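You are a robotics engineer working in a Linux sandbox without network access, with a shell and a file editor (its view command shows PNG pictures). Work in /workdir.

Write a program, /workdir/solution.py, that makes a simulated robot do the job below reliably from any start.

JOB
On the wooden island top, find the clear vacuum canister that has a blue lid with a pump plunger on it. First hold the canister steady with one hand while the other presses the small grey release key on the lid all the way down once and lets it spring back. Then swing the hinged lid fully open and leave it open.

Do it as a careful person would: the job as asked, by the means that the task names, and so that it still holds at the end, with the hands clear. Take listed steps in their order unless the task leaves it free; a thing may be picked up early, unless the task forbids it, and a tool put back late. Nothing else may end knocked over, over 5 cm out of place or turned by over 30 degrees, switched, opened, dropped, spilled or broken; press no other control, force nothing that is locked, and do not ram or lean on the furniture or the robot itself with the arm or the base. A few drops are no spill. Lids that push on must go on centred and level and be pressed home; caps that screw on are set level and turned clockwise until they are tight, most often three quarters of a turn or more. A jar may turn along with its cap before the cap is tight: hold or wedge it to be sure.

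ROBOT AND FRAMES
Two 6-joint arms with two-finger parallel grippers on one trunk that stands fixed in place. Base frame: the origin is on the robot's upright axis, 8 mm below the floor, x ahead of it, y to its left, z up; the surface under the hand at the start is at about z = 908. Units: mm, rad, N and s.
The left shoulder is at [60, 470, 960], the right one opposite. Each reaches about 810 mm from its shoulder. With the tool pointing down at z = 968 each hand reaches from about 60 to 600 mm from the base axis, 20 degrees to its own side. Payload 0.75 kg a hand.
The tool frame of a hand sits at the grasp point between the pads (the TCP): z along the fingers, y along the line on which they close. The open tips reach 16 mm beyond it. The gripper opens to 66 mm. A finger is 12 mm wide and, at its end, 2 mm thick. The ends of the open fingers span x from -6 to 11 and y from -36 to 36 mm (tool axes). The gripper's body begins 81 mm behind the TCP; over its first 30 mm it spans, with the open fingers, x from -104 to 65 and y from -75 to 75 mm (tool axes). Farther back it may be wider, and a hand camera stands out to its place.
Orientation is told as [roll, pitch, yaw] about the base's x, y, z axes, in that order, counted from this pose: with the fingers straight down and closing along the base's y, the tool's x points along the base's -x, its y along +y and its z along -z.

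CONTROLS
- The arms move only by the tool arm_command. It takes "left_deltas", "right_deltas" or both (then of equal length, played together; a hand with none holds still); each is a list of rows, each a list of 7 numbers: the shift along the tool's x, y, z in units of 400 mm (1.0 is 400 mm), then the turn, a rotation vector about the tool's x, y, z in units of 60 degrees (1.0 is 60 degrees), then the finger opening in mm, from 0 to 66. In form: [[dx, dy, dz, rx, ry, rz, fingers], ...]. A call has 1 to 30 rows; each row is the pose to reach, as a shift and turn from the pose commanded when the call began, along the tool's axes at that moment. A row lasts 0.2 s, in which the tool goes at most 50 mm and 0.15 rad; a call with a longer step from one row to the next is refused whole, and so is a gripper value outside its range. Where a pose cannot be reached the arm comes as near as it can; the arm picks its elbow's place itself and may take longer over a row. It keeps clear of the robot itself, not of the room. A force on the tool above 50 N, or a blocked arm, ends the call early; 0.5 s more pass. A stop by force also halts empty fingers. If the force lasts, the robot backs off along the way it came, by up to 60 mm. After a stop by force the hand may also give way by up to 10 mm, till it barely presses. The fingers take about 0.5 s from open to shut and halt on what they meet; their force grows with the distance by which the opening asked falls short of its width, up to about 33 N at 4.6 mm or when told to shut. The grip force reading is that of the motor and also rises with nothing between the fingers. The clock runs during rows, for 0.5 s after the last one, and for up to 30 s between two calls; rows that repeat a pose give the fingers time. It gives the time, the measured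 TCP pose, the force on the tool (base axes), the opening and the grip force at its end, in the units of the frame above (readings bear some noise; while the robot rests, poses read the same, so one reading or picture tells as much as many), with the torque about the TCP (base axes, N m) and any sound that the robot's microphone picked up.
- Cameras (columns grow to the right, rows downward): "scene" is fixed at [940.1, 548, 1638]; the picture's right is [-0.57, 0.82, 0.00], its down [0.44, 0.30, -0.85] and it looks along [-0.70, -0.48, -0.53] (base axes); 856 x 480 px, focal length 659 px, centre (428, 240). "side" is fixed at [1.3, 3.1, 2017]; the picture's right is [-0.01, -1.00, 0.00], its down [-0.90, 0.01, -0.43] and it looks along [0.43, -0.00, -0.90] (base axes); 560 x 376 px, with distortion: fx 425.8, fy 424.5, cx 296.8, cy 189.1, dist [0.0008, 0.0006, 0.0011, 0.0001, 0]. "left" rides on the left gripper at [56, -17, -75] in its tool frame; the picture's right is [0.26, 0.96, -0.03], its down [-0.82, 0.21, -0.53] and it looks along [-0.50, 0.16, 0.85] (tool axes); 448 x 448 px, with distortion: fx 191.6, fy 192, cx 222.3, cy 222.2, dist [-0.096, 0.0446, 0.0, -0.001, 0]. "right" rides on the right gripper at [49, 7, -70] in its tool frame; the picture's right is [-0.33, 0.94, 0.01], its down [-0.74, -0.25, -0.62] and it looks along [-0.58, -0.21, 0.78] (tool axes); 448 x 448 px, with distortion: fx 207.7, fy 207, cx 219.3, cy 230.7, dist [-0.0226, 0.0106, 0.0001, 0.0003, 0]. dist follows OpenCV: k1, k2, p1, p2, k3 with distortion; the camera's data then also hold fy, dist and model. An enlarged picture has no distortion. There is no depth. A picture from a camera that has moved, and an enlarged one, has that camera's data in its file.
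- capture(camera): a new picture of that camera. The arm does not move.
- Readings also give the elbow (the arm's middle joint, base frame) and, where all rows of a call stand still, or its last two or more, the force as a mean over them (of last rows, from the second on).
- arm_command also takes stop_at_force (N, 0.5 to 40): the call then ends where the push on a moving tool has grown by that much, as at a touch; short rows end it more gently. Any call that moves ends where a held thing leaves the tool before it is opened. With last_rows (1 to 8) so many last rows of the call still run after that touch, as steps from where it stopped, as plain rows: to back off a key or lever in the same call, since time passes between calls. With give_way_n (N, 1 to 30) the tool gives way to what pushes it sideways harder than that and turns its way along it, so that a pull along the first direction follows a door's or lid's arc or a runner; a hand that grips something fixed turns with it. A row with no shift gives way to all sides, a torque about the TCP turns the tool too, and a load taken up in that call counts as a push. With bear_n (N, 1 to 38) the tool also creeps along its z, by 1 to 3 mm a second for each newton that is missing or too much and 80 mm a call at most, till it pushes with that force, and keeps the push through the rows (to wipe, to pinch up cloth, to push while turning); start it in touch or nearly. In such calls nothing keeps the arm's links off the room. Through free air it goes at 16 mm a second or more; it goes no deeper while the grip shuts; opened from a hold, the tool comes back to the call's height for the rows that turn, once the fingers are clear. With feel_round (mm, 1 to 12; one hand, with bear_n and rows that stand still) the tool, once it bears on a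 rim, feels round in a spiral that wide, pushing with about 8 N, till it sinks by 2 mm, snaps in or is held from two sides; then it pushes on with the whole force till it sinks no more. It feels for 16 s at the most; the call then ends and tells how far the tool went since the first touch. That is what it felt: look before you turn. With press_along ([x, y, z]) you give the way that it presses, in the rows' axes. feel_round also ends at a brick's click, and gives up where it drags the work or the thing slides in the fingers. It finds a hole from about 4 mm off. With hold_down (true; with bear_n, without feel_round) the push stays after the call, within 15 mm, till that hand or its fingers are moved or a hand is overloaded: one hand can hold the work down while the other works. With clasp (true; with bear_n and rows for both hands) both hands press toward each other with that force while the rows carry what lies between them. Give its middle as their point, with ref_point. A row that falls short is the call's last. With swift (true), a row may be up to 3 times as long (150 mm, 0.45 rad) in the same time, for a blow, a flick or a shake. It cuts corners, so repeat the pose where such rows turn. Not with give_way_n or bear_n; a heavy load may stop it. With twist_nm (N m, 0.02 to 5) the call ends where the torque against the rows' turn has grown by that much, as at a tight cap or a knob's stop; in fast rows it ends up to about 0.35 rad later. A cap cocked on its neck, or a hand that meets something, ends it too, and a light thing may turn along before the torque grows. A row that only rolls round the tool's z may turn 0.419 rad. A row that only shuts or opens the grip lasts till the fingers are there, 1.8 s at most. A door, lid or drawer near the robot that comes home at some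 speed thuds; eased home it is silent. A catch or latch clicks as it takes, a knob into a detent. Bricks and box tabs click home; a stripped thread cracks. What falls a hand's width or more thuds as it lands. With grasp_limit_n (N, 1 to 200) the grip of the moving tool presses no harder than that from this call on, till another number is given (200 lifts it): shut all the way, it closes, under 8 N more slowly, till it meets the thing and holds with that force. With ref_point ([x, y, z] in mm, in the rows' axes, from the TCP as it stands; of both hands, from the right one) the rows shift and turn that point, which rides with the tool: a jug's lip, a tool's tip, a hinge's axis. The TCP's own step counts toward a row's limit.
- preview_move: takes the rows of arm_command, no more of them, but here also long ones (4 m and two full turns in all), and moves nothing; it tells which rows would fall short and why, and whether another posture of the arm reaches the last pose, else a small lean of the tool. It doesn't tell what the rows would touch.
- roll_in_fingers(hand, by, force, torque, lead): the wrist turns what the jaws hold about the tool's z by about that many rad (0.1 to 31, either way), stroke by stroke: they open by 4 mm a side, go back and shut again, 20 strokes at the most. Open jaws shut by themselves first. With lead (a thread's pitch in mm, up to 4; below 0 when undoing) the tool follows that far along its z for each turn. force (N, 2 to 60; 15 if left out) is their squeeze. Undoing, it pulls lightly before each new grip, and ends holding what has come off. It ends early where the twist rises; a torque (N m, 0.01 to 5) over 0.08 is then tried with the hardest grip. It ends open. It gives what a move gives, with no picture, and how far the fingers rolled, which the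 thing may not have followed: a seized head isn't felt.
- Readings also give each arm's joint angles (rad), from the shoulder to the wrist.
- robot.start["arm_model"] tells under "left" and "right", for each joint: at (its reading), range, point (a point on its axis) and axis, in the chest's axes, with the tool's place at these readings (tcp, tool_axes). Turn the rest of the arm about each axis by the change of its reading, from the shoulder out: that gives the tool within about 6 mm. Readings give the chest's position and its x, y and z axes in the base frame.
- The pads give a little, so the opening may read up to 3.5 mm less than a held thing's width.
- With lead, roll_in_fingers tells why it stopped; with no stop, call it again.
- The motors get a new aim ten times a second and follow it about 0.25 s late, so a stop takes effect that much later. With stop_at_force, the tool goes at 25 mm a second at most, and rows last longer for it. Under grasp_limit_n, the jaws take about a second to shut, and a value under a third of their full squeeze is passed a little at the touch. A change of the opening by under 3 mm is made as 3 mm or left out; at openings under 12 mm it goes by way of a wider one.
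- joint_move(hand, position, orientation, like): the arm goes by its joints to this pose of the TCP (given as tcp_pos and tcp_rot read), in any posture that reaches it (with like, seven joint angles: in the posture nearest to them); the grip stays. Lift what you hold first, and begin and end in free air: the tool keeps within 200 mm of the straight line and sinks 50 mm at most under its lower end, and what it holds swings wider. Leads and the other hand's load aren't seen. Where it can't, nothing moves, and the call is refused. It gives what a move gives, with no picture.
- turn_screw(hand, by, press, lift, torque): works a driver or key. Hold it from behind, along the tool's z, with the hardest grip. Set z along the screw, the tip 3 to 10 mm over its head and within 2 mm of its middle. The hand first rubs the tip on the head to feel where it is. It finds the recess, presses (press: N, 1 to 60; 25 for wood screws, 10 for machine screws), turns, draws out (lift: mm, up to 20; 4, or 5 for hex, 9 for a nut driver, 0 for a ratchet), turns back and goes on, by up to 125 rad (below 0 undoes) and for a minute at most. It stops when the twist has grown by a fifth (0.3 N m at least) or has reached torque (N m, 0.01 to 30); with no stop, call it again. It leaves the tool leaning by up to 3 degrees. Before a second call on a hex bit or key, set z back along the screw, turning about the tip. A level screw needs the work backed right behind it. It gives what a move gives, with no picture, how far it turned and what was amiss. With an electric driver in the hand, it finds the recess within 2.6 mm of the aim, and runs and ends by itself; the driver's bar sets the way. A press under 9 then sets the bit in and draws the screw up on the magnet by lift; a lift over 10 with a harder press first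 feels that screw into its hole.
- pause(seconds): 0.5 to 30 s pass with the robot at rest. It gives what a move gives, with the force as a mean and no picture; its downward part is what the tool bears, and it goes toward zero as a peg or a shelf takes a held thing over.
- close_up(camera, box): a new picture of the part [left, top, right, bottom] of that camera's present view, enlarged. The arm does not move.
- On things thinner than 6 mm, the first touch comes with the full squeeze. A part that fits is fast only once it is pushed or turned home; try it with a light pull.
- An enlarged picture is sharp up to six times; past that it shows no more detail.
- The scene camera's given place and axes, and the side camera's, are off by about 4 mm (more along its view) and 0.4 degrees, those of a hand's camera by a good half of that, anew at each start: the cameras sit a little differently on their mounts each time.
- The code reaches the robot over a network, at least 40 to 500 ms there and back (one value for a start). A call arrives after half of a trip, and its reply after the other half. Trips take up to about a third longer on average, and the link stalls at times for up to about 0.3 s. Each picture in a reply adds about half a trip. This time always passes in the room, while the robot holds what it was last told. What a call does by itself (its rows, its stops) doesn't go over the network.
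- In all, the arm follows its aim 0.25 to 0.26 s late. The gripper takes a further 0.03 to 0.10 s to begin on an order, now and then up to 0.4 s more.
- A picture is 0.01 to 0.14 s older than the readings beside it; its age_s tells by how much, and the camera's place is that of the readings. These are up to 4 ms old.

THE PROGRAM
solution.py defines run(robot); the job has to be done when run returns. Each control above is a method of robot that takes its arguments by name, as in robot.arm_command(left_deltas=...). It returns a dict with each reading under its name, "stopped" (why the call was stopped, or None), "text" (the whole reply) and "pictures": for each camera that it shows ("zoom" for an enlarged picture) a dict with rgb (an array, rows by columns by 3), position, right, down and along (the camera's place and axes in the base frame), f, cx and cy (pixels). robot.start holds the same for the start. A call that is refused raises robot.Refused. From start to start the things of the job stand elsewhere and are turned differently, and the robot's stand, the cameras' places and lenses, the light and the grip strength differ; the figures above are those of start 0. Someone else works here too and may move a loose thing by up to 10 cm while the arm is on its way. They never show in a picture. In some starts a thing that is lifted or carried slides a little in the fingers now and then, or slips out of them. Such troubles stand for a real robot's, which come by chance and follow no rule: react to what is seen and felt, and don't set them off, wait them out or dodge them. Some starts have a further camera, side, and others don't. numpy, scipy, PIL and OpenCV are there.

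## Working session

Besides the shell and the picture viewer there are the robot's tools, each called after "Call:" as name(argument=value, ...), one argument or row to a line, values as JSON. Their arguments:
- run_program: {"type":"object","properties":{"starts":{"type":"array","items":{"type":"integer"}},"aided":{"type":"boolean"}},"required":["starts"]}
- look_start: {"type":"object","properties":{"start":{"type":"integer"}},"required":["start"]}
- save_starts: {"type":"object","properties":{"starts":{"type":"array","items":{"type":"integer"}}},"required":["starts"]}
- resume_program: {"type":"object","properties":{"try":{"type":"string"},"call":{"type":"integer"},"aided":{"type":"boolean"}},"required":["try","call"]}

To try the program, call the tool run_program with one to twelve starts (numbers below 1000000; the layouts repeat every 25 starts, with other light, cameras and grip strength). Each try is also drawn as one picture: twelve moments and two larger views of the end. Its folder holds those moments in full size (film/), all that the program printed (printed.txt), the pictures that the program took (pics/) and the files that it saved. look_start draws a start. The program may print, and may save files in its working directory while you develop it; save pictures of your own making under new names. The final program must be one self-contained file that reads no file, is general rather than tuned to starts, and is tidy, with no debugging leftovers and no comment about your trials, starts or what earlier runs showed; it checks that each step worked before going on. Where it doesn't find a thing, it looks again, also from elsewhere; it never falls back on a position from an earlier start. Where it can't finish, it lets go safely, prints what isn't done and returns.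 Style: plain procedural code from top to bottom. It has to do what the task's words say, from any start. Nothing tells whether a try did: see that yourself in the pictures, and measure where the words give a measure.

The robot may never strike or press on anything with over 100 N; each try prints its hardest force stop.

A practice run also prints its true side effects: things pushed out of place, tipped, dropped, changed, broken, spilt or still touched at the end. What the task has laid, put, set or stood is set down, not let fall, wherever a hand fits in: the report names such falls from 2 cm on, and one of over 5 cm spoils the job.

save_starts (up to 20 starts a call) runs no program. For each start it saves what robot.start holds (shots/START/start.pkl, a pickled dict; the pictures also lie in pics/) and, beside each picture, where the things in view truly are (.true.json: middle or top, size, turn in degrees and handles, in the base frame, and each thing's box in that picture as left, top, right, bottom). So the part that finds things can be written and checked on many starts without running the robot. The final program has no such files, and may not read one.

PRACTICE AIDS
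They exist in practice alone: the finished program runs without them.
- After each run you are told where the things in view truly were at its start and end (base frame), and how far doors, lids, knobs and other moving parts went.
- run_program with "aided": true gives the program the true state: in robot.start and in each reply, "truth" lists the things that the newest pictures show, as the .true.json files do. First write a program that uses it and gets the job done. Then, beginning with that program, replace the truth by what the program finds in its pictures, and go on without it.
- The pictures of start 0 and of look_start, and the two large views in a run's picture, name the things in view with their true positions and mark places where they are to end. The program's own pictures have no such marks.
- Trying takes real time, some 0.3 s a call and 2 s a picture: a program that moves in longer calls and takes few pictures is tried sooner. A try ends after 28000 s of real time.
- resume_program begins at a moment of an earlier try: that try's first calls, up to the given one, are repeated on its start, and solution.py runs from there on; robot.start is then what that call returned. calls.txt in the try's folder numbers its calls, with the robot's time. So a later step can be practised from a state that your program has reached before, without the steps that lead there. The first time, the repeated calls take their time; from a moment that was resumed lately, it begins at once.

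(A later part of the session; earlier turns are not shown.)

Call:
run_program(
  starts=[119,121,122,123],
  aided=true,
)

```text
start 119: the program ran to its end; ended at 286 s after 184 calls; force stops 0; side effects: none; picture: runs/048_start119/film.png
truly, at the start (base frame, mm): vacuum canister middle [530.0, 14.0, 933.0], turned -138.0 degrees; vacuum release key middle [466.0, 10.0, 988.0], slid to -0.0 (shut 0.0, open 3.0); vacuum canister lid middle [526.0, 18.0, 981.0], turned to -0.0 degrees (shut 0.0, open 100.0); whey protein pouch middle [652.0, 387.0, 996.0], turned -142.0 degrees
truly, at the end (base frame, mm): vacuum canister middle [531.0, 14.0, 933.0], turned -138.0 degrees; vacuum release key middle [556.0, -90.0, 1083.0], slid to -0.0 (shut 0.0, open 3.0); vacuum canister lid middle [585.0, -47.0, 1051.0], turned to 100.0 degrees (shut 0.0, open 100.0); whey protein pouch middle [652.0, 387.0, 996.0], turned -142.0 degrees
truly, parts that move: vacuum release key slides from 0 (shut) to 3 (open) mm: -0 at the start, -0 to 3 on the way, -0 at the end; vacuum canister lid turns from 0 (shut) to 100 (open) degrees: -0 at the start, -0 to 100 on the way, 100 at the end; vacuum pump plunger slides from 0 (shut) to 40 (open) mm: -0 at the start, -0 to -0 on the way, -0 at the end; island left drawer slides from 0 (shut) to 300 (open) mm: 0 at the start, 0 to 0 on the way, 0 at the end
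The lid is still in its catch, so its lip gets a tap.
Done: the key was pressed and the lid stands open by 100 degrees.

start 121: the program ran to its end; ended at 286 s after 279 calls; force stops 0; side effects: none; picture: runs/048_start121/film.png
truly, at the start (base frame, mm): vacuum canister middle [451.0, -51.0, 947.0], turned 21.0 degrees; vacuum release key middle [512.0, -70.0, 1002.0], slid to -0.0 (shut 0.0, open 3.0); vacuum canister lid middle [453.0, -57.0, 995.0], turned to -0.0 degrees (shut 0.0, open 100.0); green shaker lid middle [659.0, -653.0, 1099.0], turned -87.0 degrees; powder scoop middle [650.0, -514.0, 915.0], turned -82.0 degrees; green shaker bottle middle [659.0, -653.0, 990.0], turned -87.0 degrees
truly, at the end (base frame, mm): vacuum canister middle [443.0, -47.0, 947.0], turned 15.0 degrees; vacuum release key middle [466.0, 58.0, 1097.0], slid to -0.0 (shut 0.0, open 3.0); vacuum canister lid middle [421.0, 32.0, 1065.0], turned to 100.0 degrees (shut 0.0, open 100.0); vacuum pump plunger middle [395.0, 125.0, 1042.0], slid to -0.0 (shut 0.0, open 40.0); green shaker lid middle [659.0, -653.0, 1099.0], turned -87.0 degrees; powder scoop middle [650.0, -514.0, 915.0], turned -82.0 degrees; green shaker bottle middle [659.0, -653.0, 990.0], turned -87.0 degrees
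truly, parts that move: vacuum release key slides from 0 (shut) to 3 (open) mm: -0 at the start, -0 to 3 on the way, -0 at the end; vacuum canister lid turns from 0 (shut) to 100 (open) degrees: -0 at the start, -0 to 100 on the way, 100 at the end; vacuum pump plunger slides from 0 (shut) to 40 (open) mm: -0 at the start, -0 to -0 on the way, -0 at the end; island left drawer slides from 0 (shut) to 300 (open) mm: 0 at the start, 0 to 0 on the way, 0 at the end
The lid is still in its catch, so its lip gets a tap.
The lid is still in its catch, so its lip gets a tap.
The lid is still in its catch, so its lip gets a tap.
Done: the key was pressed and the lid stands open by 100 degrees.

start 122: the program ran to its end; ended at 247 s after 220 calls; force stops 0; side effects: none; picture: runs/048_start122/film.png
truly, at the start (base frame, mm): vacuum canister middle [500.0, -73.0, 930.0], turned -139.0 degrees; vacuum release key middle [436.0, -75.0, 985.0], slid to -0.0 (shut 0.0, open 3.0); vacuum canister lid middle [496.0, -68.0, 978.0], turned to -0.0 degrees (shut 0.0, open 100.0); green shaker lid middle [671.0, -430.0, 1081.0], turned -89.0 degrees; green shaker bottle middle [671.0, -430.0, 972.0], turned -89.0 degrees
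truly, at the end (base frame, mm): vacuum canister middle [499.0, -74.0, 930.0], turned -137.0 degrees; vacuum release key middle [526.0, -177.0, 1080.0], slid to -0.0 (shut 0.0, open 3.0); vacuum canister lid middle [555.0, -134.0, 1048.0], turned to 100.0 degrees (shut 0.0, open 100.0); green shaker lid middle [671.0, -430.0, 1081.0], turned -89.0 degrees; green shaker bottle middle [671.0, -430.0, 972.0], turned -89.0 degrees; vacuum pump plunger middle [620.0, -205.0, 1024.0], slid to -0.0 (shut 0.0, open 40.0)
truly, parts that move: vacuum release key slides from 0 (shut) to 3 (open) mm: -0 at the start, -0 to 3 on the way, -0 at the end; vacuum canister lid turns from 0 (shut) to 100 (open) degrees: -0 at the start, -0 to 100 on the way, 100 at the end; vacuum pump plunger slides from 0 (shut) to 40 (open) mm: -0 at the start, -0 to -0 on the way, -0 at the end; island left drawer slides from 0 (shut) to 300 (open) mm: 0 at the start, 0 to 0 on the way, 0 at the end
The lid is still in its catch, so its lip gets a tap.
The lid is still in its catch, so its lip gets a tap.
Done: the key was pressed and the lid stands open by 100 degrees.

start 123: the program ran to its end; ended at 223 s after 183 calls; force stops 0; side effects: none; picture: runs/048_start123/film.png
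truly, at the start (base frame, mm): vacuum canister middle [523.0, 35.0, 950.0], turned -159.0 degrees; vacuum release key middle [462.0, 54.0, 1005.0], slid to -0.0 (shut 0.0, open 3.0); vacuum canister lid middle [521.0, 41.0, 998.0], turned to -0.0 degrees (shut 0.0, open 100.0); green shaker lid middle [682.0, -401.0, 1101.0], turned -86.0 degrees; green shaker bottle middle [682.0, -401.0, 992.0], turned -86.0 degrees
truly, at the end (base frame, mm): vacuum canister middle [526.0, 32.0, 950.0], turned -159.0 degrees; vacuum release key middle [512.0, -74.0, 1100.0], slid to -0.0 (shut 0.0, open 3.0); vacuum canister lid middle [554.0, -44.0, 1067.0], turned to 100.0 degrees (shut 0.0, open 100.0); green shaker lid middle [682.0, -401.0, 1101.0], turned -86.0 degrees; green shaker bottle middle [682.0, -401.0, 992.0], turned -86.0 degrees
truly, parts that move: vacuum release key slides from 0 (shut) to 3 (open) mm: -0 at the start, -0 to 3 on the way, -0 at the end; vacuum canister lid turns from 0 (shut) to 100 (open) degrees: -0 at the start, -0 to 100 on the way, 100 at the end; vacuum pump plunger slides from 0 (shut) to 40 (open) mm: -0 at the start, -0 to -0 on the way, -0 at the end; island left drawer slides from 0 (shut) to 300 (open) mm: 0 at the start, 0 to 0 on the way, 0 at the end
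The lid is still in its catch, so its lip gets a tap.
Done: the key was pressed and the lid stands open by 99 degrees.
```

```bash
cd /workdir && ls && wc -l dev/main.py && cat dev/main.py | sed -n 1,430p
```

```text
dev
pics
runs
shots
solution.py
start0
truth_tab.py
840 dev/main.py
"""Hold the vacuum canister, press its release key once, then swing its lid fully open.

Lengths are in mm, angles in degrees and poses are 4 x 4 matrices. The canister's frame sits
under its middle on the table: x along the hinge, y toward the hinge, z up.
"""
from itertools import product

import cv2
import numpy as np
from numpy.linalg import inv, norm
from scipy.spatial.transform import Rotation

HANDS = ('left', 'right')
UPPER_ARM, FOREARM, WRIST_TO_TCP = 305.8, 300, 199.7
JOINT_SLACK = np.array([0.1, 0.55, 0.4, 0.25, 0.25, 0])
FINGERS_DOWN = np.diag([-1., 1., -1.])
TIP_X, TIP_Z, TIP_HALF_WIDTH = 3.5, 16, 5

TABLE_ABOUT = 905
LID_BOTTOM, LID_TOP, WALL_Y, LIP_Y = 80, 92, -65, -79
HINGE_AT = (0, 66.5, 86)
KEY_TOP = (50, -40, 97.5)
BARREL, ROD, KNOB = (15.7, 92, 152), (8, 152, 200), (19, 200, 210)  # radius, bottom, top
AJAR, SURELY_FREE, FULLY_OPEN = 0.9, 5, 100

HOLD_OPENING, WIDE = 56, 66
FREE_LID_LOAD, MOST_FORCE = 3, 42
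LIGHT_LAG, FIRM_LAG, LADEN_LAG = 7, 20, 70
TAP_STROKES = (85, 110, 130, 130, 149, 149)
OTHER, BLUE, HIDDEN = 0, 1, 2


def require(condition, trouble):
    if not condition:
        raise RuntimeError(trouble)


# ---------------------------------------------------------------- geometry

def pose(rotation, position):
    matrix = np.eye(4)
    matrix[:3, :3], matrix[:3, 3] = rotation, position
    return matrix


def shift(x, y, z):
    return pose(np.eye(3), (x, y, z))


def turn(axes, angles):
    return pose(Rotation.from_euler(axes, angles, degrees=True).as_matrix(), 0)


def apply(matrix, points):
    return np.asarray(points, float) @ matrix[:3, :3].T + matrix[:3, 3]


def turn_between(a, b):
    return Rotation.from_matrix(a[:3, :3].T @ b[:3, :3]).as_rotvec(degrees=True)


def swung(angle):
    """The lid's pose in the canister's frame when it is open by this angle."""
    return shift(*HINGE_AT) @ turn('x', -angle) @ inv(shift(*HINGE_AT))


def lattice(xs, ys, zs):
    return np.array(list(product(xs, ys, zs)), float)


def drum(radius, *heights):
    return np.array([[radius * np.cos(a), radius * np.sin(a), z] for a in np.arange(24) * np.pi / 12 for z in heights])


def rounded(points, radius):
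    ball = lattice(*[np.linspace(-1, 1, 5)] * 3)
    ball = ball[np.abs(ball).max(1) == 1]
    return (points[:, None] + radius * ball / norm(ball, axis=1, keepdims=True)).reshape(-1, 3)


LID_PARTS = {
    'plate': (rounded(lattice((-71, 71), (-75, 61), (84, 88)), 4), BLUE),
    'key': (lattice((39, 61), (-49, -31), (93, 97.3)), OTHER),
    'barrel': (drum(*BARREL), OTHER),
    'rod': (drum(*ROD), HIDDEN),
    'knob': (np.vstack([drum(*np.add(KNOB, bevel)) for bevel in ((0, 2.5, -2.5), (-2, 0, 0))]), BLUE),
}

# Finger roots, rail, the two camera housings and the wrist, in the tool frame.
HAND_BODY = np.vstack([
    lattice((-27, 0, 31), np.linspace(-30, 30, 5), (-50,)),
    lattice((-26, -4, 18), np.linspace(-75, 75, 9), (-72, -97)),
    lattice((45, 66), (-26, 0, 26), (-66, -90)),
    lattice((-110, -85, -60), (-22, 0, 22), (-95, -135)),
    lattice((-35, -8, 20), (-26, 0, 26), np.linspace(-110, -210, 5)),
])


# ---------------------------------------------------------------- pictures

def prepare(picture):
    """The picture as an ideal pinhole view, with maps of its absolute and relative blueness."""
    view = dict(picture)
    rgb = picture['rgb']
    view['seen'] = np.ones(rgb.shape[:2], np.uint8)
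    if picture.get('dist') is not None:
        f, cx, cy = picture['f'], picture['cx'], picture['cy']
        lens = np.array([[f, 0, cx], [0, picture.get('fy', f), cy], [0, 0, 1]])
        ideal = np.array([[f, 0, cx], [0, f, cy], [0, 0, 1]])
        maps = cv2.initUndistortRectifyMap(lens, np.float64(picture['dist']), None, ideal, rgb.shape[1::-1], cv2.CV_32F)
        rgb = cv2.remap(rgb, *maps, cv2.INTER_LINEAR, borderMode=cv2.BORDER_REPLICATE)
        view['seen'] = cv2.remap(view['seen'], *maps, cv2.INTER_NEAREST)
    red, green, blue = cv2.split(cv2.GaussianBlur(np.float32(rgb), (0, 0), 0.8))
    view['rgb'] = rgb
    view['tint'] = blue - 0.7 * red - 0.3 * green
    view['hue'] = view['tint'] / (blue + 25)
    return view


def blue_mask(view, level):
    return np.clip((view['hue'] - float(level)) / 0.08 + 0.5, 0, 1)


def project(view, points):
    rays = np.asarray(points) - view['position']
    depth = np.maximum(rays @ view['along'], 3)
    return np.stack([view['cx'] + view['f'] * (rays @ view['right']) / depth,
                     view['cy'] + view['f'] * (rays @ view['down']) / depth], -1)


def sample(image, pixels, how=cv2.INTER_LINEAR, outside=0):
    grid = np.float32(pixels).reshape(len(pixels), -1, 2)
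    return cv2.remap(image, grid, None, how, borderValue=outside).reshape(pixels.shape[:-1])


def paint(image, pixels, value):
    cv2.fillPoly(image, [np.int32(np.clip(pixels, -8000, 8000) * 8)], value, shift=3)


def outline(eye, cloud, spacing=2.5):
    """Evenly spaced points round the silhouette of a convex cloud."""
    rays = cloud - eye
    axes = np.linalg.svd(rays.mean(0)[None])[2]
    flat = rays @ axes[1:].T / np.maximum(np.abs(rays @ axes[0]), 1)[:, None]
    ring = cloud[cv2.convexHull(np.float32(flat * 1000), returnPoints=False)[:, 0]]
    ring = np.vstack([ring, ring[0]])
    along = np.r_[0, np.cumsum(norm(np.diff(ring, axis=0), axis=1))]
    stops = np.arange(0, along[-1], spacing)
    return np.column_stack([np.interp(stops, along, column) for column in ring.T])


def hide_fingers(view, tool, opening):
    """Mark the part of a hand's own picture that its fingers cover."""
    inner = opening / 2
    blade = np.vstack([lattice((-4, 10), (inner - 2, inner + 4), (18,)),
                       lattice((-25, 25), (inner, inner + 26), (-42,))])
    root = lattice((-27, 28), (inner, inner + 27), (-44, -62))
    for side, cloud in product((-1, 1), (blade, root)):
        paint(view['seen'], project(view, outline(view['position'], apply(tool, cloud * [1, side, 1]))), 0)


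def expect(view, lid):
    """How the lid would look at this pose: where it is blue, and points and outward normals on that area's border."""
    eye = apply(inv(lid), view['position'])
    names = sorted(LID_PARTS, key=lambda name: -norm(LID_PARTS[name][0].mean(0) - eye))
    names.remove('plate')
    names.insert(0 if eye[2] > LID_TOP else len(names), 'plate')
    labels = np.zeros(view['seen'].shape, np.uint8)
    points, normals = [], []
    for name in names:
        cloud, label = LID_PARTS[name]
        ring = outline(eye, cloud, 3 if name == 'plate' else 2)
        pixels = project(view, apply(lid, ring))
        paint(labels, pixels, label)
        tangent = np.roll(pixels, -1, 0) - np.roll(pixels, 1, 0)
        points.append(ring)
        normals.append(tangent[:, ::-1] * [1, -1] / (norm(tangent, axis=1, keepdims=True) + 1e-9))
    labels[view['seen'] == 0] = HIDDEN
    points, normals = np.vstack(points), np.vstack(normals)
    pixels = project(view, apply(lid, points))
    before, after = (sample(labels, pixels + d * normals, cv2.INTER_NEAREST, HIDDEN).astype(int) for d in (-2, 2))
    border = before + after == BLUE
    return labels == BLUE, points[border], (normals * (before - after)[:, None])[border]


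def border_offsets(view, image, least_drop, pixels, normals, reach):
    """How far along each normal the blue really ends, and whether it does so clearly."""
    half = max(2, reach // 3)
    steps = np.arange(-reach - half, reach + half + 1)
    lines = pixels[:, None] + steps[None, :, None] * normals[:, None]
    drop = cv2.filter2D(sample(image, lines), -1, np.r_[np.ones(half), 0, -np.ones(half)][None] / half)
    drop *= cv2.erode(sample(view['seen'], lines, cv2.INTER_NEAREST), np.ones((1, 2 * half + 1)))
    drop = drop[:, half:-half]
    best = np.argmax(drop[:, 1:-1] * (1 - 0.4 * (steps[half + 1:-half - 1] / reach) ** 2), 1) + 1
    low, top, high = (drop[np.arange(len(best)), best + d] for d in (-1, 0, 1))
    fraction = np.clip((high - low) / np.maximum(2 * (2 * top - low - high), 1e-6), -1, 1)
    return best - reach + fraction, (top > least_drop) & (low > 0) & (high > 0)


def nudge(centre, amounts):
    return centre @ pose(Rotation.from_rotvec(amounts[3:], degrees=True).as_matrix(), amounts[:3]) @ inv(centre)


def fit_lid(view, guess, centre, spread):
    """Shift and turn the guess about a centre, by about the spread, till its blue borders lie on the picture's.

    Gives the pose and the share of the borders that match.
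    """
    area, points, _ = expect(view, guess)
    if len(points) < 40:
        return guess, 0
    blue = blue_mask(view, np.clip(0.45 * np.percentile(view['hue'][area], 65) - 0.02, 0, 0.2))
    amounts = np.zeros(6)
    for reach in (40, 30, 20, 14, 9, 6, 4, 4, 4):
        lid = nudge(centre, amounts) @ guess
        area, points, normals = expect(view, lid)
        if len(points) < 40:
            return guess, 0
        pixels = project(view, apply(lid, points))
        image, least_drop = (blue, 0.3) if reach > 6 else (view['tint'], 6)
        offsets, clear = border_offsets(view, image, least_drop, pixels, normals, reach)
        moved = [project(view, apply(nudge(centre, amounts + d) @ guess, points)) for d in np.eye(6) * 0.01]
        slopes = ((moved - pixels) * normals).sum(2).T / 0.01
        firmness = (0.8 * reach / np.array(spread)) ** 2
        step = np.zeros(6)
        for width in np.geomspace(reach, reach / 6, 8):
            weighted = slopes.T * clear / (1 + ((offsets - slopes @ step) / width) ** 2) ** 2
            step = np.linalg.solve(weighted @ slopes + np.diag(firmness), weighted @ offsets - firmness * amounts)
        amounts += step
    slack = np.clip(view['f'] / norm(apply(lid, points) - view['position'], axis=1), 1.3, 3)
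    matching = np.mean(clear & (np.abs(offsets - slopes @ step) < slack))
    return nudge(centre, amounts) @ guess, matching * min(1, blue[area].mean() / 0.3)


def blue_squares(view):
    """The likeliest poses of a lid-sized blue square over the work top."""
    cell = 5
    grid = np.stack(np.meshgrid(np.arange(150, 850, cell), np.arange(-550, 550, cell), [TABLE_ABOUT + LID_TOP]), -1)
    grid = grid[:, :, 0]
    plan = sample((blue_mask(view, 0) + blue_mask(view, 0.14)) * view['seen'] / 2, project(view, grid))
    across, ahead = np.mgrid[-135:136:cell, -135:136:cell]
    yaws = np.arange(0, 90, 7.5)
    matches = []
    for c, s in zip(np.cos(np.radians(yaws)), np.sin(np.radians(yaws))):
        size = np.maximum(np.abs(c * ahead + s * across), np.abs(c * across - s * ahead))
        inside, around = size < 73, (size > 78) & (size < 98)
        matches.append(cv2.filter2D(plan, -1, inside / inside.sum() - around / around.sum()))
    match, yaw = np.max(matches, 0), yaws[np.argmax(matches, 0)]
    squares = []
    while len(squares) < 3 and match.max() > 0.25:
        best = np.unravel_index(match.argmax(), match.shape)
        squares.append(shift(*grid[best][:2], TABLE_ABOUT) @ turn('z', yaw[best]))
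        match[norm(grid - grid[best], axis=2) < 120] = 0
    return squares


# ---------------------------------------------------------------- looking

def look(rig, camera):
    view = prepare(rig['robot'].capture(camera=camera)['pictures'][camera])
    if camera in HANDS:
        hide_fingers(view, reading(rig, camera), rig['now'][camera + '_opening'])
    return view


def look_closely(rig, camera, point, radius):
    """An enlarged view from a fixed camera of what lies round a point."""
    whole = rig['robot'].start['pictures'][camera]
    size = np.array(whole['rgb'].shape[1::-1])
    half = np.minimum(whole['f'] * radius / norm(point - whole['position']) * size / size[1], size / 2)
    middle = np.clip(project(whole, point), half, size - half)
    box = [int(edge) for edge in (*(middle - half), *(middle + half))]
    return prepare(rig['robot'].close_up(camera=camera, box=box)['pictures']['zoom'])


def search(rig, camera):
    """The shut canister's pose as one camera sees it, and how well it matches."""
    whole = look(rig, camera)
    best = (None, 0)
    for square in blue_squares(whole):
        if camera in HANDS:
            view, spread = whole, (30, 30, 30, 5, 5, 10)
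        else:
            view, spread = look_closely(rig, camera, apply(square, (0, 0, 115)), 140), (20, 20, 20, 0.4, 0.4, 10)
        fits = [fit_lid(view, square @ turn('z', quarter) @ shift(0, 7, 0), square @ shift(0, 0, LID_TOP), spread)
                for quarter in (0, 90, 180, 270)]
        best = max(fits + [best], key=lambda fit: fit[1])
        if best[1] > 0.75:
            break
    return best


def upright(lid):
    """The pose of the canister standing level under a lid, and the lid's opening angle."""
    canister = shift(*apply(lid, HINGE_AT)) @ turn('z', np.degrees(np.arctan2(lid[1, 0], lid[0, 0])))
    return canister @ inv(shift(*HINGE_AT)), -turn_between(canister, lid)[0]


def spot(rig, cameras, least_match):
    """The shut canister's pose on the work top from whichever of these cameras sees it best, or None."""
    lid, match = max((search(rig, camera) for camera in cameras), key=lambda fit: fit[1])
    return upright(lid)[0] if match > least_match and abs(lid[2, 3] - TABLE_ABOUT) < 45 else None


def sight(rig, hand, lid, doubt):
    """Learn from a hand's own picture of the lid how far the hand truly is from its reading; False if it can't.

    The doubt tells about how far off the present estimate may be; a fit that is twice as far off does not count.
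    """
    view, tool = look(rig, hand), reading(rig, hand)
    guess = tool @ inv(actual(rig, hand)) @ lid
    fits = []
    for offset, spread in product(sorted(lattice(*[(0, -doubt, doubt)] * 3), key=norm), (8, 3)):
        seen, match = fit_lid(view, shift(*offset) @ guess, tool, np.repeat((spread, spread / 2), 3))
        error = inv(tool) @ lid @ inv(seen) @ tool
        jump = norm((error - rig['error'][hand])[:3, 3]) / doubt
        if match > 0.5 and jump < 2:
            fits.append((match - jump / 20, error))
            if match > 0.85:
                break
    if fits:
        rig['error'][hand] = max(fits, key=lambda fit: fit[0])[1]
    return bool(fits)


def measure_lid(rig, canister, angles, least_match):
    """The canister's pose and the lid's angle by the fixed cameras, starting from these angles; None if unclear."""
    fits = []
    for camera in rig['fixed']:
        view = look_closely(rig, camera, apply(canister, (0, 60, 130)), 190)
        fits += [fit_lid(view, canister @ swung(angle), canister @ shift(*HINGE_AT), (15, 15, 10, 15, 0.4, 6))
                 for angle in angles]
    lid, match = max(fits, key=lambda fit: fit[1])
    return upright(lid) if match > least_match else None


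# ---------------------------------------------------------------- arm kinematics

def wrist_frame(waist, shoulder, elbow):
    """The forearm's frame at the wrist, seen from the shoulder."""
    return turn('ZY', (waist, -shoulder)) @ shift(UPPER_ARM, 0, 0) @ turn('y', 90 + elbow) @ shift(0, 0, FOREARM)


def posture(rig, hand, tool):
    """Waist, shoulder, elbow, forearm roll, wrist bend and tool spin for a tool pose, with the elbow up."""
    x, y, z = apply(tool, (0, 0, -WRIST_TO_TCP)) - rig['shoulder'][hand]
    stretch = (norm((x, y, z)) ** 2 - UPPER_ARM ** 2 - FOREARM ** 2) / (2 * UPPER_ARM * FOREARM)
    elbow = np.arccos(np.clip(stretch, -1, 1))
    shoulder = np.arctan2(z, np.hypot(x, y)) + np.arctan2(np.sin(elbow), UPPER_ARM / FOREARM + np.cos(elbow))
    arm = np.degrees((np.arctan2(y, x), shoulder, elbow))
    wrist = wrist_frame(*arm)[:3, :3].T @ tool[:3, :3]
    angles = (np.arctan2(wrist[1, 2], wrist[0, 2]), np.arccos(np.clip(wrist[2, 2], -1, 1)),
              np.arctan2(wrist[2, 1], -wrist[2, 0]))
    return np.r_[arm, np.degrees(angles)]


def tool_at(rig, hand, joints):
    wrist = shift(*rig['shoulder'][hand]) @ wrist_frame(*joints[:3])
    return wrist @ turn('ZYZ', joints[3:]) @ shift(0, 0, WRIST_TO_TCP)


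def reading(rig, hand):
    rotation = Rotation.from_euler('xyz', rig['now'][hand + '_tcp_rot']).as_matrix()
    return pose(rotation @ FINGERS_DOWN, rig['now'][hand + '_tcp_pos'])


def actual(rig, hand):
    return reading(rig, hand) @ rig['error'][hand]


# ---------------------------------------------------------------- planning

def over(value, easy, limit):
    """A cost that begins past the easy value, is 1 at the limit and soars beyond it."""
    share = max(0, (value - easy) / (limit - easy))
    return share ** 2 + 30 * max(0, share - 1)


def box_distance(points, low, high):
    outside = np.maximum(low - points, points - high)
    return norm(np.maximum(outside, 0), axis=1) + np.minimum(outside.max(1), 0)


def crowding(tool, angle=0):
    """The cost of the hand's nearness to the table and the canister, for a tool pose in the canister's frame."""
    body = apply(tool, HAND_BODY)
    by_lid = apply(inv(swung(angle)), body)
    by_pump = np.column_stack([norm(by_lid[:, :2], axis=1), by_lid[:, 2]])
    gaps = [body[:, 2] - 8,
            box_distance(body, (-75, WALL_Y, 0), (75, 65, LID_BOTTOM)),
            box_distance(by_lid, (-75, LIP_Y, LID_BOTTOM), (75, 65, LID_TOP)),
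            box_distance(by_pump, (-KNOB[0], LID_TOP), (KNOB[0], KNOB[2])) - 7]
    return over(np.min(gaps), 30, 12)


def awkwardness(rig, hand, canister, tool, angle=0):
    """The cost of a tool pose in the canister's frame: joint limits, tight spots and likeness to poses that failed."""
    _, _, elbow, roll, bend, spin = posture(rig, hand, canister @ tool)
    beyond = apply(canister @ tool, HAND_BODY)[:, 0].max() - canister[0, 3]
    repeats = sum(norm(turn_between(failed, canister @ tool)) < 20 for failed in rig['failed'])
    return (over(elbow, 64, 26) + over(bend, 38, 17) + over(bend, 70, 112) + over(abs(roll), 70, 150)
            + over(abs(spin), 100, 155) + crowding(tool, angle) + over(beyond, 0, 170) + repeats / 2)


def blindness(rig, hand, tool):
    """The share of the lid's landmarks that the hand's camera misses from a tool pose in the canister's frame."""
    view, mount = rig['eyes'][hand]
    marks = np.vstack([lattice((-75, 0, 75), (LIP_Y, 0, 65), (LID_TOP,)), KEY_TOP, (0, 0, 205)])
    return 1 - sample(view['seen'], project(view, apply(mount @ inv(tool), marks)), cv2.INTER_NEAREST).mean()


def stand_off(tool):
    return shift(0, 0, 45) @ tool @ shift(0, 0, -65)


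def astride(slope, lean, flip, opening):
    """A tool pose with the lower fingertip at the origin, pointing along y, the jaws square to an edge along x."""
    return (turn('x', -90 - slope) @ turn('y', lean) @ shift(0, -opening / 2, 0) @ turn('z', flip)
            @ shift(-TIP_X, 0, -TIP_Z))


def hold_poses():
    """Poses with one fingertip on the lid and the other just off the canister's wall, each with its own cost."""
    for (side, wall), along, slope, lean, flip in product(((180, 65), (90, 75), (-90, 75)), (-42, -20, 20, 42),
                                                          (35, 45, 55), range(-45, 46, 15), (0, 180)):
        height = LID_TOP - HOLD_OPENING * np.cos(np.radians(slope))
        tool = turn('z', side) @ shift(along, -wall - 7, height) @ astride(slope, lean, flip, HOLD_OPENING)
        to_key = norm(apply(tool, (0, 0, TIP_Z))[:2] - KEY_TOP[:2])
        yield over(abs(lean), 0, 60) + over(abs(slope - 50), 0, 30) + over(to_key, 100, 60), tool
```

```bash
cd /workdir && sed -n 430,900p dev/main.py
```

```text
def press_poses():
    """Poses with the lowest corner of the shut fingertips on the key, each with its own cost.

    The fingers stay side by side: a thin tip that lies flat on the key could lodge in it.
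    """
    for heading, dip, spin in product(np.arange(0, 360, 7.5), (30, 37, 45, 55, 65), range(-170, 180, 20)):
        tool = turn('ZYZ', (heading, 90 + dip, spin))
        corner = TIP_X + TIP_HALF_WIDTH * np.clip(-tool[2, 0] / 0.2, -1, 1)
        if abs(tool[2, 1]) < 0.5:
            yield 1.3 * over(dip, 75, 35), shift(*KEY_TOP) @ tool @ shift(-corner, 0, -TIP_Z)


def lift_ways():
    """The ways to set the lower finger under the lid's lip, the upper one clear of the key, each with its own cost."""
    for along, slope, lean, flip in product((-45, -20, 0, 20), (15, 25, 35), range(-60, 61, 15), (0, 180)):
        yield over(abs(lean), 10, 65) + over(slope, 20, 40) + over(abs(along), 0, 90), (along, slope, lean, flip, 0, 0)


def lift_pose(way, angle):
    """The tool pose in the canister's frame at which the lower finger carries the lid's lip at this angle."""
    along, slope, lean, flip, levelling, swivel = way
    share = np.clip(angle / FULLY_OPEN, 0, 1)
    tucked = (WALL_Y - LIP_Y - 1.5 - TIP_HALF_WIDTH * abs(np.sin(np.radians(lean)))) / np.cos(np.radians(slope))
    depth = np.interp(angle, (30, 70), (tucked, 26))
    slope -= levelling * share
    lip = apply(swung(angle), (along, LIP_Y, LID_BOTTOM))
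    tip = lip + apply(turn('x', -max(slope, angle)), (0, depth, 0))
    return shift(*tip) @ astride(slope, lean + swivel * share, flip, WIDE)


def run_up(tool):
    """The pose from which a tap on the lip starts: as low as the upper finger allows."""
    upper_tip = apply(tool, lattice((TIP_X,), (-WIDE / 2, WIDE / 2), (TIP_Z,)))[:, 2].max()
    return shift(0, 0, LID_TOP + 5 - upper_tip) @ tool


def tap_poses():
    """Poses under the shut lid's lip with room for a run-up, each with its own cost."""
    for cost, way in lift_ways():
        yield 2 * cost + crowding(run_up(lift_pose(way, 0))), lift_pose(way, 0)


def ranked(rig, hand, canister, poses):
    """The poses that suit a hand best, cheapest first."""
    rough = sorted(((cost + awkwardness(rig, hand, canister, tool), tool) for cost, tool in poses), key=lambda c: c[0])
    return sorted(((cost + awkwardness(rig, hand, canister, stand_off(tool))
                    + 2 * blindness(rig, hand, stand_off(tool)) + blindness(rig, hand, shift(0, 0, 15) @ tool), tool)
                   for cost, tool in rough[:120]), key=lambda c: c[0])[:20]


def plan_release(rig, canister):
    """Which hand holds and which presses, and their tool poses in the canister's frame."""
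    plans = []
    for holder, presser in (HANDS, HANDS[::-1]):
        for (hold_cost, hold), (press_cost, press) in product(ranked(rig, holder, canister, hold_poses()),
                                                              ranked(rig, presser, canister, press_poses())):
            swept = np.vstack([apply(press, HAND_BODY), apply(stand_off(press), HAND_BODY)])
            gap = norm(swept[:, None] - apply(hold, HAND_BODY), axis=2).min()
            plans.append((hold_cost + press_cost + over(gap, 90, 50), holder, hold, presser, press))
    return min(plans, key=lambda plan: plan[0])


def plan_tap(rig, canister):
    """Which hand taps the lip, and its tool pose in the canister's frame."""
    return min(((*ranked(rig, hand, canister, tap_poses())[0], hand) for hand in HANDS), key=lambda plan: plan[0])


def plan_lift(rig, canister, angle):
    """Which hand swings the lid open from this angle, and the way it does so."""
    plans = []
    for hand, (cost, way) in product(HANDS, lift_ways()):
        first = lift_pose(way, angle)
        cost += awkwardness(rig, hand, canister, shift(0, -15, -14) @ first, angle)
        if cost < 10:
            cost += (awkwardness(rig, hand, canister, stand_off(first), angle)
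                     + 3 * blindness(rig, hand, inv(swung(angle)) @ stand_off(first)))
        plans.append((cost, hand, way))
    whole = []
    for (cost, hand, way), levelling, swivel in product(sorted(plans)[:30], (-15, 0, 15), (-20, 0, 20)):
        way = (*way[:4], levelling, swivel)
        swing = max(awkwardness(rig, hand, canister, lift_pose(way, later), later) for later in (25, 50, 75, 106))
        whole.append((cost + 2 * swing + over(abs(swivel) + abs(levelling), 0, 70), hand, way))
    return min(whole)


# ---------------------------------------------------------------- moving

def send(rig, hand, steps, grasp_limit_n=200, swift=False):
    """One arm call. The steps are poses relative to the one last commanded."""
    rows = [[*map(float, step[:3, 3] / 400), *map(float, turn_between(np.eye(4), step) / 60), rig['opening'][hand]]
            for step in steps]
    rig['now'] = rig['robot'].arm_command(**{hand + '_deltas': rows}, grasp_limit_n=grasp_limit_n, swift=swift)
    rig['clicked'] |= 'click' in str(rig['now'].get('heard'))
    require(not rig['now']['stopped'], rig['now']['stopped'])


def subdivide(poses, stride):
    """The same path in straight steps that are no longer than the stride and turn less than a row may."""
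    path = poses[:1]
    for start, goal in zip(poses, poses[1:]):
        travel, twist = goal[:3, 3] - start[:3, 3], turn_between(start, goal)
        count = int(max(norm(travel) / stride, norm(twist) / 7.5)) + 1
        path += [pose(start[:3, :3] @ Rotation.from_rotvec(twist * share, degrees=True).as_matrix(),
                      start[:3, 3] + travel * share) for share in np.arange(1, count + 1) / count]
    return path


def follow(rig, hand, waypoints, stride):
    """Take the tool through true poses. Friction makes each joint trail its command, so the command leads it."""
    path = subdivide([actual(rig, hand), *waypoints], stride)
    joints = [posture(rig, hand, tool @ inv(rig['error'][hand])) for tool in path]
    commands = [tool_at(rig, hand, joints[0] + rig['lead'][hand])]
    for before, after in zip(joints, joints[1:]):
        rig['lead'][hand] = np.clip(rig['lead'][hand] + 8 * (after - before), -JOINT_SLACK, JOINT_SLACK)
        commands.append(tool_at(rig, hand, after + rig['lead'][hand]))
    commands = subdivide(commands, stride + 8)
    for first in range(0, len(commands) - 1, 30):
        send(rig, hand, [inv(commands[first]) @ command for command in commands[first + 1:first + 31]])


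def miss(rig, hand, goal):
    return goal[:3, 3] - actual(rig, hand)[:3, 3]


def move_by(rig, hand, travel):
    """Shift the tool along the base axes; gives how far it really went."""
    before = actual(rig, hand)
    follow(rig, hand, [shift(*travel) @ before], 5)
    return -miss(rig, hand, before)


def settle(rig, hand, goal, within=2.5):
    """Go to a true pose and correct till the tool is there."""
    for _ in range(8):
        follow(rig, hand, [goal], 12)
        if norm(miss(rig, hand, goal)) < within:
            return
    require(norm(miss(rig, hand, goal)) < 3 * within, f'the {hand} hand cannot get to its place')


def squeezed(rig, hand):
    """Whether wide-open jaws are pushed together, as they are when the lower finger lies on something."""
    return rig['opening'][hand] == WIDE and rig['now'][hand + '_opening'] < WIDE - 0.9


def ease_off(rig, hand, height):
    """If a hand bears on something, raise its command in steps till the tool itself has risen by this much."""
    if hand in rig['bearing']:
        step = 2.5 * height
        for _ in range(int(120 / step)):
            rise = move_by(rig, hand, (0, 0, step))[2]
            height -= 0 if squeezed(rig, hand) else rise
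            if height < 0:
                break
        rig['bearing'].remove(hand)


def lower(rig, hand, goal, most_lag):
    """Lower a hand in small steps to a true pose. Gives False if it is squeezed or held back by over this lag."""
    lag = 0
    while miss(rig, hand, goal)[2] < 0:
        if lag > most_lag or squeezed(rig, hand):
            rig['bearing'].add(hand)
            return False
        sideways = np.clip(miss(rig, hand, goal)[:2], -3, 3) * (lag < 1.5)
        lag = max(0, lag + 2 + move_by(rig, hand, (*sideways, -3))[2])
    return True


def touch_down(rig, hand, goal):
    """Lower a hand onto a true pose till it bears lightly on what is there."""
    above, below = shift(0, 0, 8) @ goal, shift(0, 0, -8) @ goal
    require(lower(rig, hand, above, FIRM_LAG) and not lower(rig, hand, below, LIGHT_LAG),
            f'the {hand} hand did not feel the lid where it should be')


def bear_down(rig, hand, depth, till_click=False):
    """Press harder by lowering the command up to this far; gives how far it was lowered."""
    lowered = 0
    while lowered < depth and norm(rig['now'][hand + '_ft_force']) < MOST_FORCE and not (till_click and rig['clicked']):
        move_by(rig, hand, (0, 0, -4))
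        lowered += 4
    return lowered


def swing_arm(rig, hand, goal):
    """Go to a far pose joint by joint, turning at the waist while the arm is drawn in and high."""
    start, end = posture(rig, hand, actual(rig, hand)), posture(rig, hand, goal)
    outer, inner = sorted((start, end), key=lambda joints: joints[1])
    corner = np.r_[outer[0], 0.75 * inner[1:3] + 0.25 * outer[1:3], (inner[3:] + outer[3:]) / 2]
    legs = np.vstack([np.linspace(start, corner, 7)[1:], np.linspace(corner, end, 7)[1:]])
    follow(rig, hand, [tool_at(rig, hand, joints) for joints in legs], 40)


def come_near(rig, hand, opening, lid, tool, near):
    """Bring a hand to a pose near its working pose, correcting it by its own camera on the way and there.

    Shut fingers may hide the lid from the second look; then the first correction stands.
    """
    unseen = f'the {hand} hand does not see the lid where it was'
    rig['opening'][hand] = WIDE
    rig['out'].append(hand)
    swing_arm(rig, hand, stand_off(tool))
    settle(rig, hand, stand_off(tool), 10)
    require(sight(rig, hand, lid, 27), unseen)
    rig['opening'][hand] = opening
    settle(rig, hand, near)
    require(sight(rig, hand, lid, 6) or opening == 0, unseen)
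    settle(rig, hand, near)


def clear_hands(rig):
    """Let go and take the hands back to where they started, the last one out first."""
    for hand in rig['out'][::-1]:
        ease_off(rig, hand, 8)
        back = actual(rig, hand) @ shift(0, 0, -30)
        follow(rig, hand, [back, shift(0, 0, 45) @ back @ shift(0, 0, -35)], 20)
        rig['error'][hand] = np.eye(4)
        swing_arm(rig, hand, rig['home'][hand])
        rig['out'].remove(hand)


# ---------------------------------------------------------------- the job

def locate(rig, last):
    """The canister's pose and the lid's angle. Looks where it last stood, then all over, then from either hand.

    An open lid shows poorly in its own shade, so a weak match in the old place counts if no shut lid is found.
    """
    angles = np.linspace(0, FULLY_OPEN, 4)
    seen = last is not None and measure_lid(rig, last, angles, 0.65)
    if seen:
        return seen
    canister = spot(rig, rig['fixed'], 0.6)
    seen = canister is None and last is not None and measure_lid(rig, last, angles, 0.4)
    if seen:
        return seen
    for hand, side in zip(HANDS, (1, -1)):
        if canister is None:
            rig['out'].append(hand)
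            swing_arm(rig, hand, shift(0, -240 * side, 100) @ rig['home'][hand] @ turn('ZY', (45 * side, -45)))
            canister = spot(rig, [hand], 0.75)
            clear_hands(rig)
    require(canister is not None, 'the canister is nowhere to be seen')
    return measure_lid(rig, canister, (0,), 0.5) or (canister, 0)


def take_hold(rig, hand, canister, tool):
    """Bear on the lid with one finger and close the other on the canister's wall."""
    come_near(rig, hand, HOLD_OPENING, canister, tool, shift(0, 0, 14) @ tool)
    touch_down(rig, hand, tool)
    rig['opening'][hand] = 0
    send(rig, hand, [np.eye(4)] * 8, grasp_limit_n=9)
    rig['opening'][hand] = WIDE
    require(rig['now'][hand + '_opening'] > 20, f'the {hand} hand has no hold of the canister')


def press_key(rig, hand, tool):
    """Press the key down to its stop. It clicks half way, so the push is doubled from there."""
    rig['clicked'] = False
    touch_down(rig, hand, tool)
    depth = bear_down(rig, hand, 70, till_click=True)
    require(rig['clicked'], 'the release key did not click')
    rig['released'] = True
    bear_down(rig, hand, depth + 16)


def release(rig, canister):
    """Hold the canister with one hand and press the key with the other."""
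    _, holder, hold, presser, press = plan_release(rig, canister)
    take_hold(rig, holder, canister, canister @ hold)
    come_near(rig, presser, 0, canister, canister @ press, canister @ shift(0, 0, 18) @ press)
    require(rig['now'][holder + '_opening'] > 20, f'the {holder} hand has lost its hold of the canister')
    press_key(rig, presser, canister @ press)


def reach_under_lip(rig, hand, canister, angle, tool):
    """Set the lower finger a little under the pose, in the canister's frame, at which it carries the lip."""
    view, mount = rig['eyes'][hand]
    eye_over_lid = apply(tool @ inv(mount), view['position'])[2] - LID_TOP
    near = shift(0, -30, max(-5, 25 - eye_over_lid)) @ tool
    come_near(rig, hand, WIDE, canister @ swung(angle), canister @ tool, canister @ near)
    for out, within in ((25, 8), (7, 4)):
        settle(rig, hand, canister @ shift(*apply(turn('x', -angle), (0, -out, -14))) @ tool, within)


def set_lip_down(rig, hand, canister, tool):
    """Lower the finger till it is free of the lip, then draw it out.

    A finger that comes to lie on the canister's rim or on the lid is first raised, or it would drag the canister.
    """
    lower(rig, hand, canister @ shift(0, -3.5, -10) @ tool, LADEN_LAG)
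    ease_off(rig, hand, 2)
    move_by(rig, hand, -25 * canister[:3, 1])


def weigh_lip(rig, hand, tool):
    """Raise the lip a little; gives how much more the hand then bears than on its way up, or infinity if it sticks."""
    free, laden = [], []
    for _ in range(30):
        rising = move_by(rig, hand, (0, 0, 3))[2] > 1.5
        height, load = -miss(rig, hand, tool)[2], -rig['now'][hand + '_ft_force'][2]
        if rising and height < -4:
            free.append(load)
        if rising and height > 5:
            laden.append(load)
        if len(laden) == 2 or (len(free) > 2 and load > np.median(free[-5:]) + 3 * FREE_LID_LOAD):
            break
    return np.mean(laden) - np.median(free[-5:]) if free and laden else np.inf


def tap_lip(rig, canister, stroke):
    """Free a stiff catch by a short, quick tap under the lip, which the canister is too heavy to follow.

    Only the shoulder moves, since no other joint's speed limit may draw the tap out into a lift.
    """
    _, tool, hand = plan_tap(rig, canister)
    reach_under_lip(rig, hand, canister, 0, tool)
    settle(rig, hand, canister @ shift(0, -2.5, 0) @ run_up(tool))
    move_by(rig, hand, (0, 0, 2))
    before = reading(rig, hand)
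    per_mm = np.degrees((0, 1, 0, 0, 0, 0)) / norm(before[:3, 3] - rig['shoulder'][hand])
    aims = [tool_at(rig, hand, posture(rig, hand, before) + z * per_mm) for z in (stroke, 72 - 0.3 * stroke)]
    try:
        send(rig, hand, [inv(before) @ aim for aim in aims], swift=True)
    finally:
        rig['lead'][hand][1] *= -1
        set_lip_down(rig, hand, canister, tool)


def carry_lip(rig, hand, canister, way, angle):
    """Carry the lip round the hinge to the lid's stop in short legs, checking on the way that the lid keeps up."""
    lag = 0
    for aim in (25, 90, FULLY_OPEN + 1):
        goal = aim + np.clip(lag, -4, 4)
        if goal > angle:
            arc = np.linspace(angle, goal, int((goal - angle) / 3) + 2)
            for leg in np.array_split(arc, len(arc) // 5 + 1):
                follow(rig, hand, [canister @ lift_pose(way, wider) for wider in leg], 9)
            seen = aim < FULLY_OPEN and measure_lid(rig, canister, (angle, aim), 0.6)
            angle = goal
            lag = goal - seen[1] if seen else 2
            require(lag < 14, 'the lid has slipped off the finger')
    follow(rig, hand, [canister @ lift_pose(way, 85)], 12)


def swing_open(rig, canister, angle):
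    """Swing the lid open by its lip. Sets it down again if a stiff catch makes the canister come up with it."""
    _, hand, way = plan_lift(rig, canister, angle)
    tool = lift_pose(way, angle)
    reach_under_lip(rig, hand, canister, angle, tool)
    if angle < SURELY_FREE:
        settle(rig, hand, canister @ shift(0, 0, -24) @ tool)
        if weigh_lip(rig, hand, canister @ tool) > FREE_LID_LOAD:
            lower(rig, hand, canister @ shift(0, -1, -2) @ tool, LADEN_LAG)
            set_lip_down(rig, hand, canister, tool)
            return
        angle += 6
    else:
        settle(rig, hand, canister @ lift_pose(way, angle - 3))
    carry_lip(rig, hand, canister, way, angle)


def set_up(robot):
    """What the program keeps track of: the newest readings, and each hand's aim, error and fixed data."""
    start = robot.start
    rig = {'robot': robot, 'now': start, 'clicked': False, 'released': False, 'out': [], 'bearing': set(), 'failed': [],
           'fixed': [camera for camera in ('scene', 'side') if camera in start['pictures']],
           'opening': {}, 'error': {}, 'lead': {}, 'shoulder': {}, 'home': {}, 'eyes': {}}
    for hand in HANDS:
        rig['opening'][hand], rig['error'][hand], rig['lead'][hand] = WIDE, np.eye(4), np.zeros(6)
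        rig['home'][hand] = reading(rig, hand)
        rig['shoulder'][hand] = np.add(start['chest position'], start['arm_model'][hand]['point'][1])
        view = prepare(start['pictures'][hand])
        hide_fingers(view, reading(rig, hand), 30)
        rig['eyes'][hand] = view, reading(rig, hand)
    return rig


def run(robot):
    rig = set_up(robot)
    canister, shut, strokes, troubles = None, 0, [], 0
    for _ in range(20):
        try:
            clear_hands(rig)
            canister, angle = locate(rig, canister)
            if not rig['released']:
                release(rig, canister)
            elif angle > FULLY_OPEN - 2.5:
                print(f'Done: the key was pressed and the lid stands open by {angle:.0f} degrees.')
                return
            elif strokes and angle < shut + AJAR:
                print('The lid is still in its catch, so its lip gets a tap.')
                tap_lip(rig, canister, strokes.pop(0))
            else:
                shut, strokes = min(angle, 1.5), list(TAP_STROKES)
                swing_open(rig, canister, angle)
        except (RuntimeError, robot.Refused) as trouble:
            print(f'This step did not work: {trouble}')
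            rig['failed'] += [actual(rig, hand) for hand in rig['out'][-1:]]
            troubles += 1
            if troubles == 6:
                break
    try:
        clear_hands(rig)
    except (RuntimeError, robot.Refused) as trouble:
        print(f'The hands are not clear: {trouble}')
    print('Not done: the lid was not seen fully open.' if rig['released'] else
          'Not done: the key is not pressed and the lid is not open.')
```

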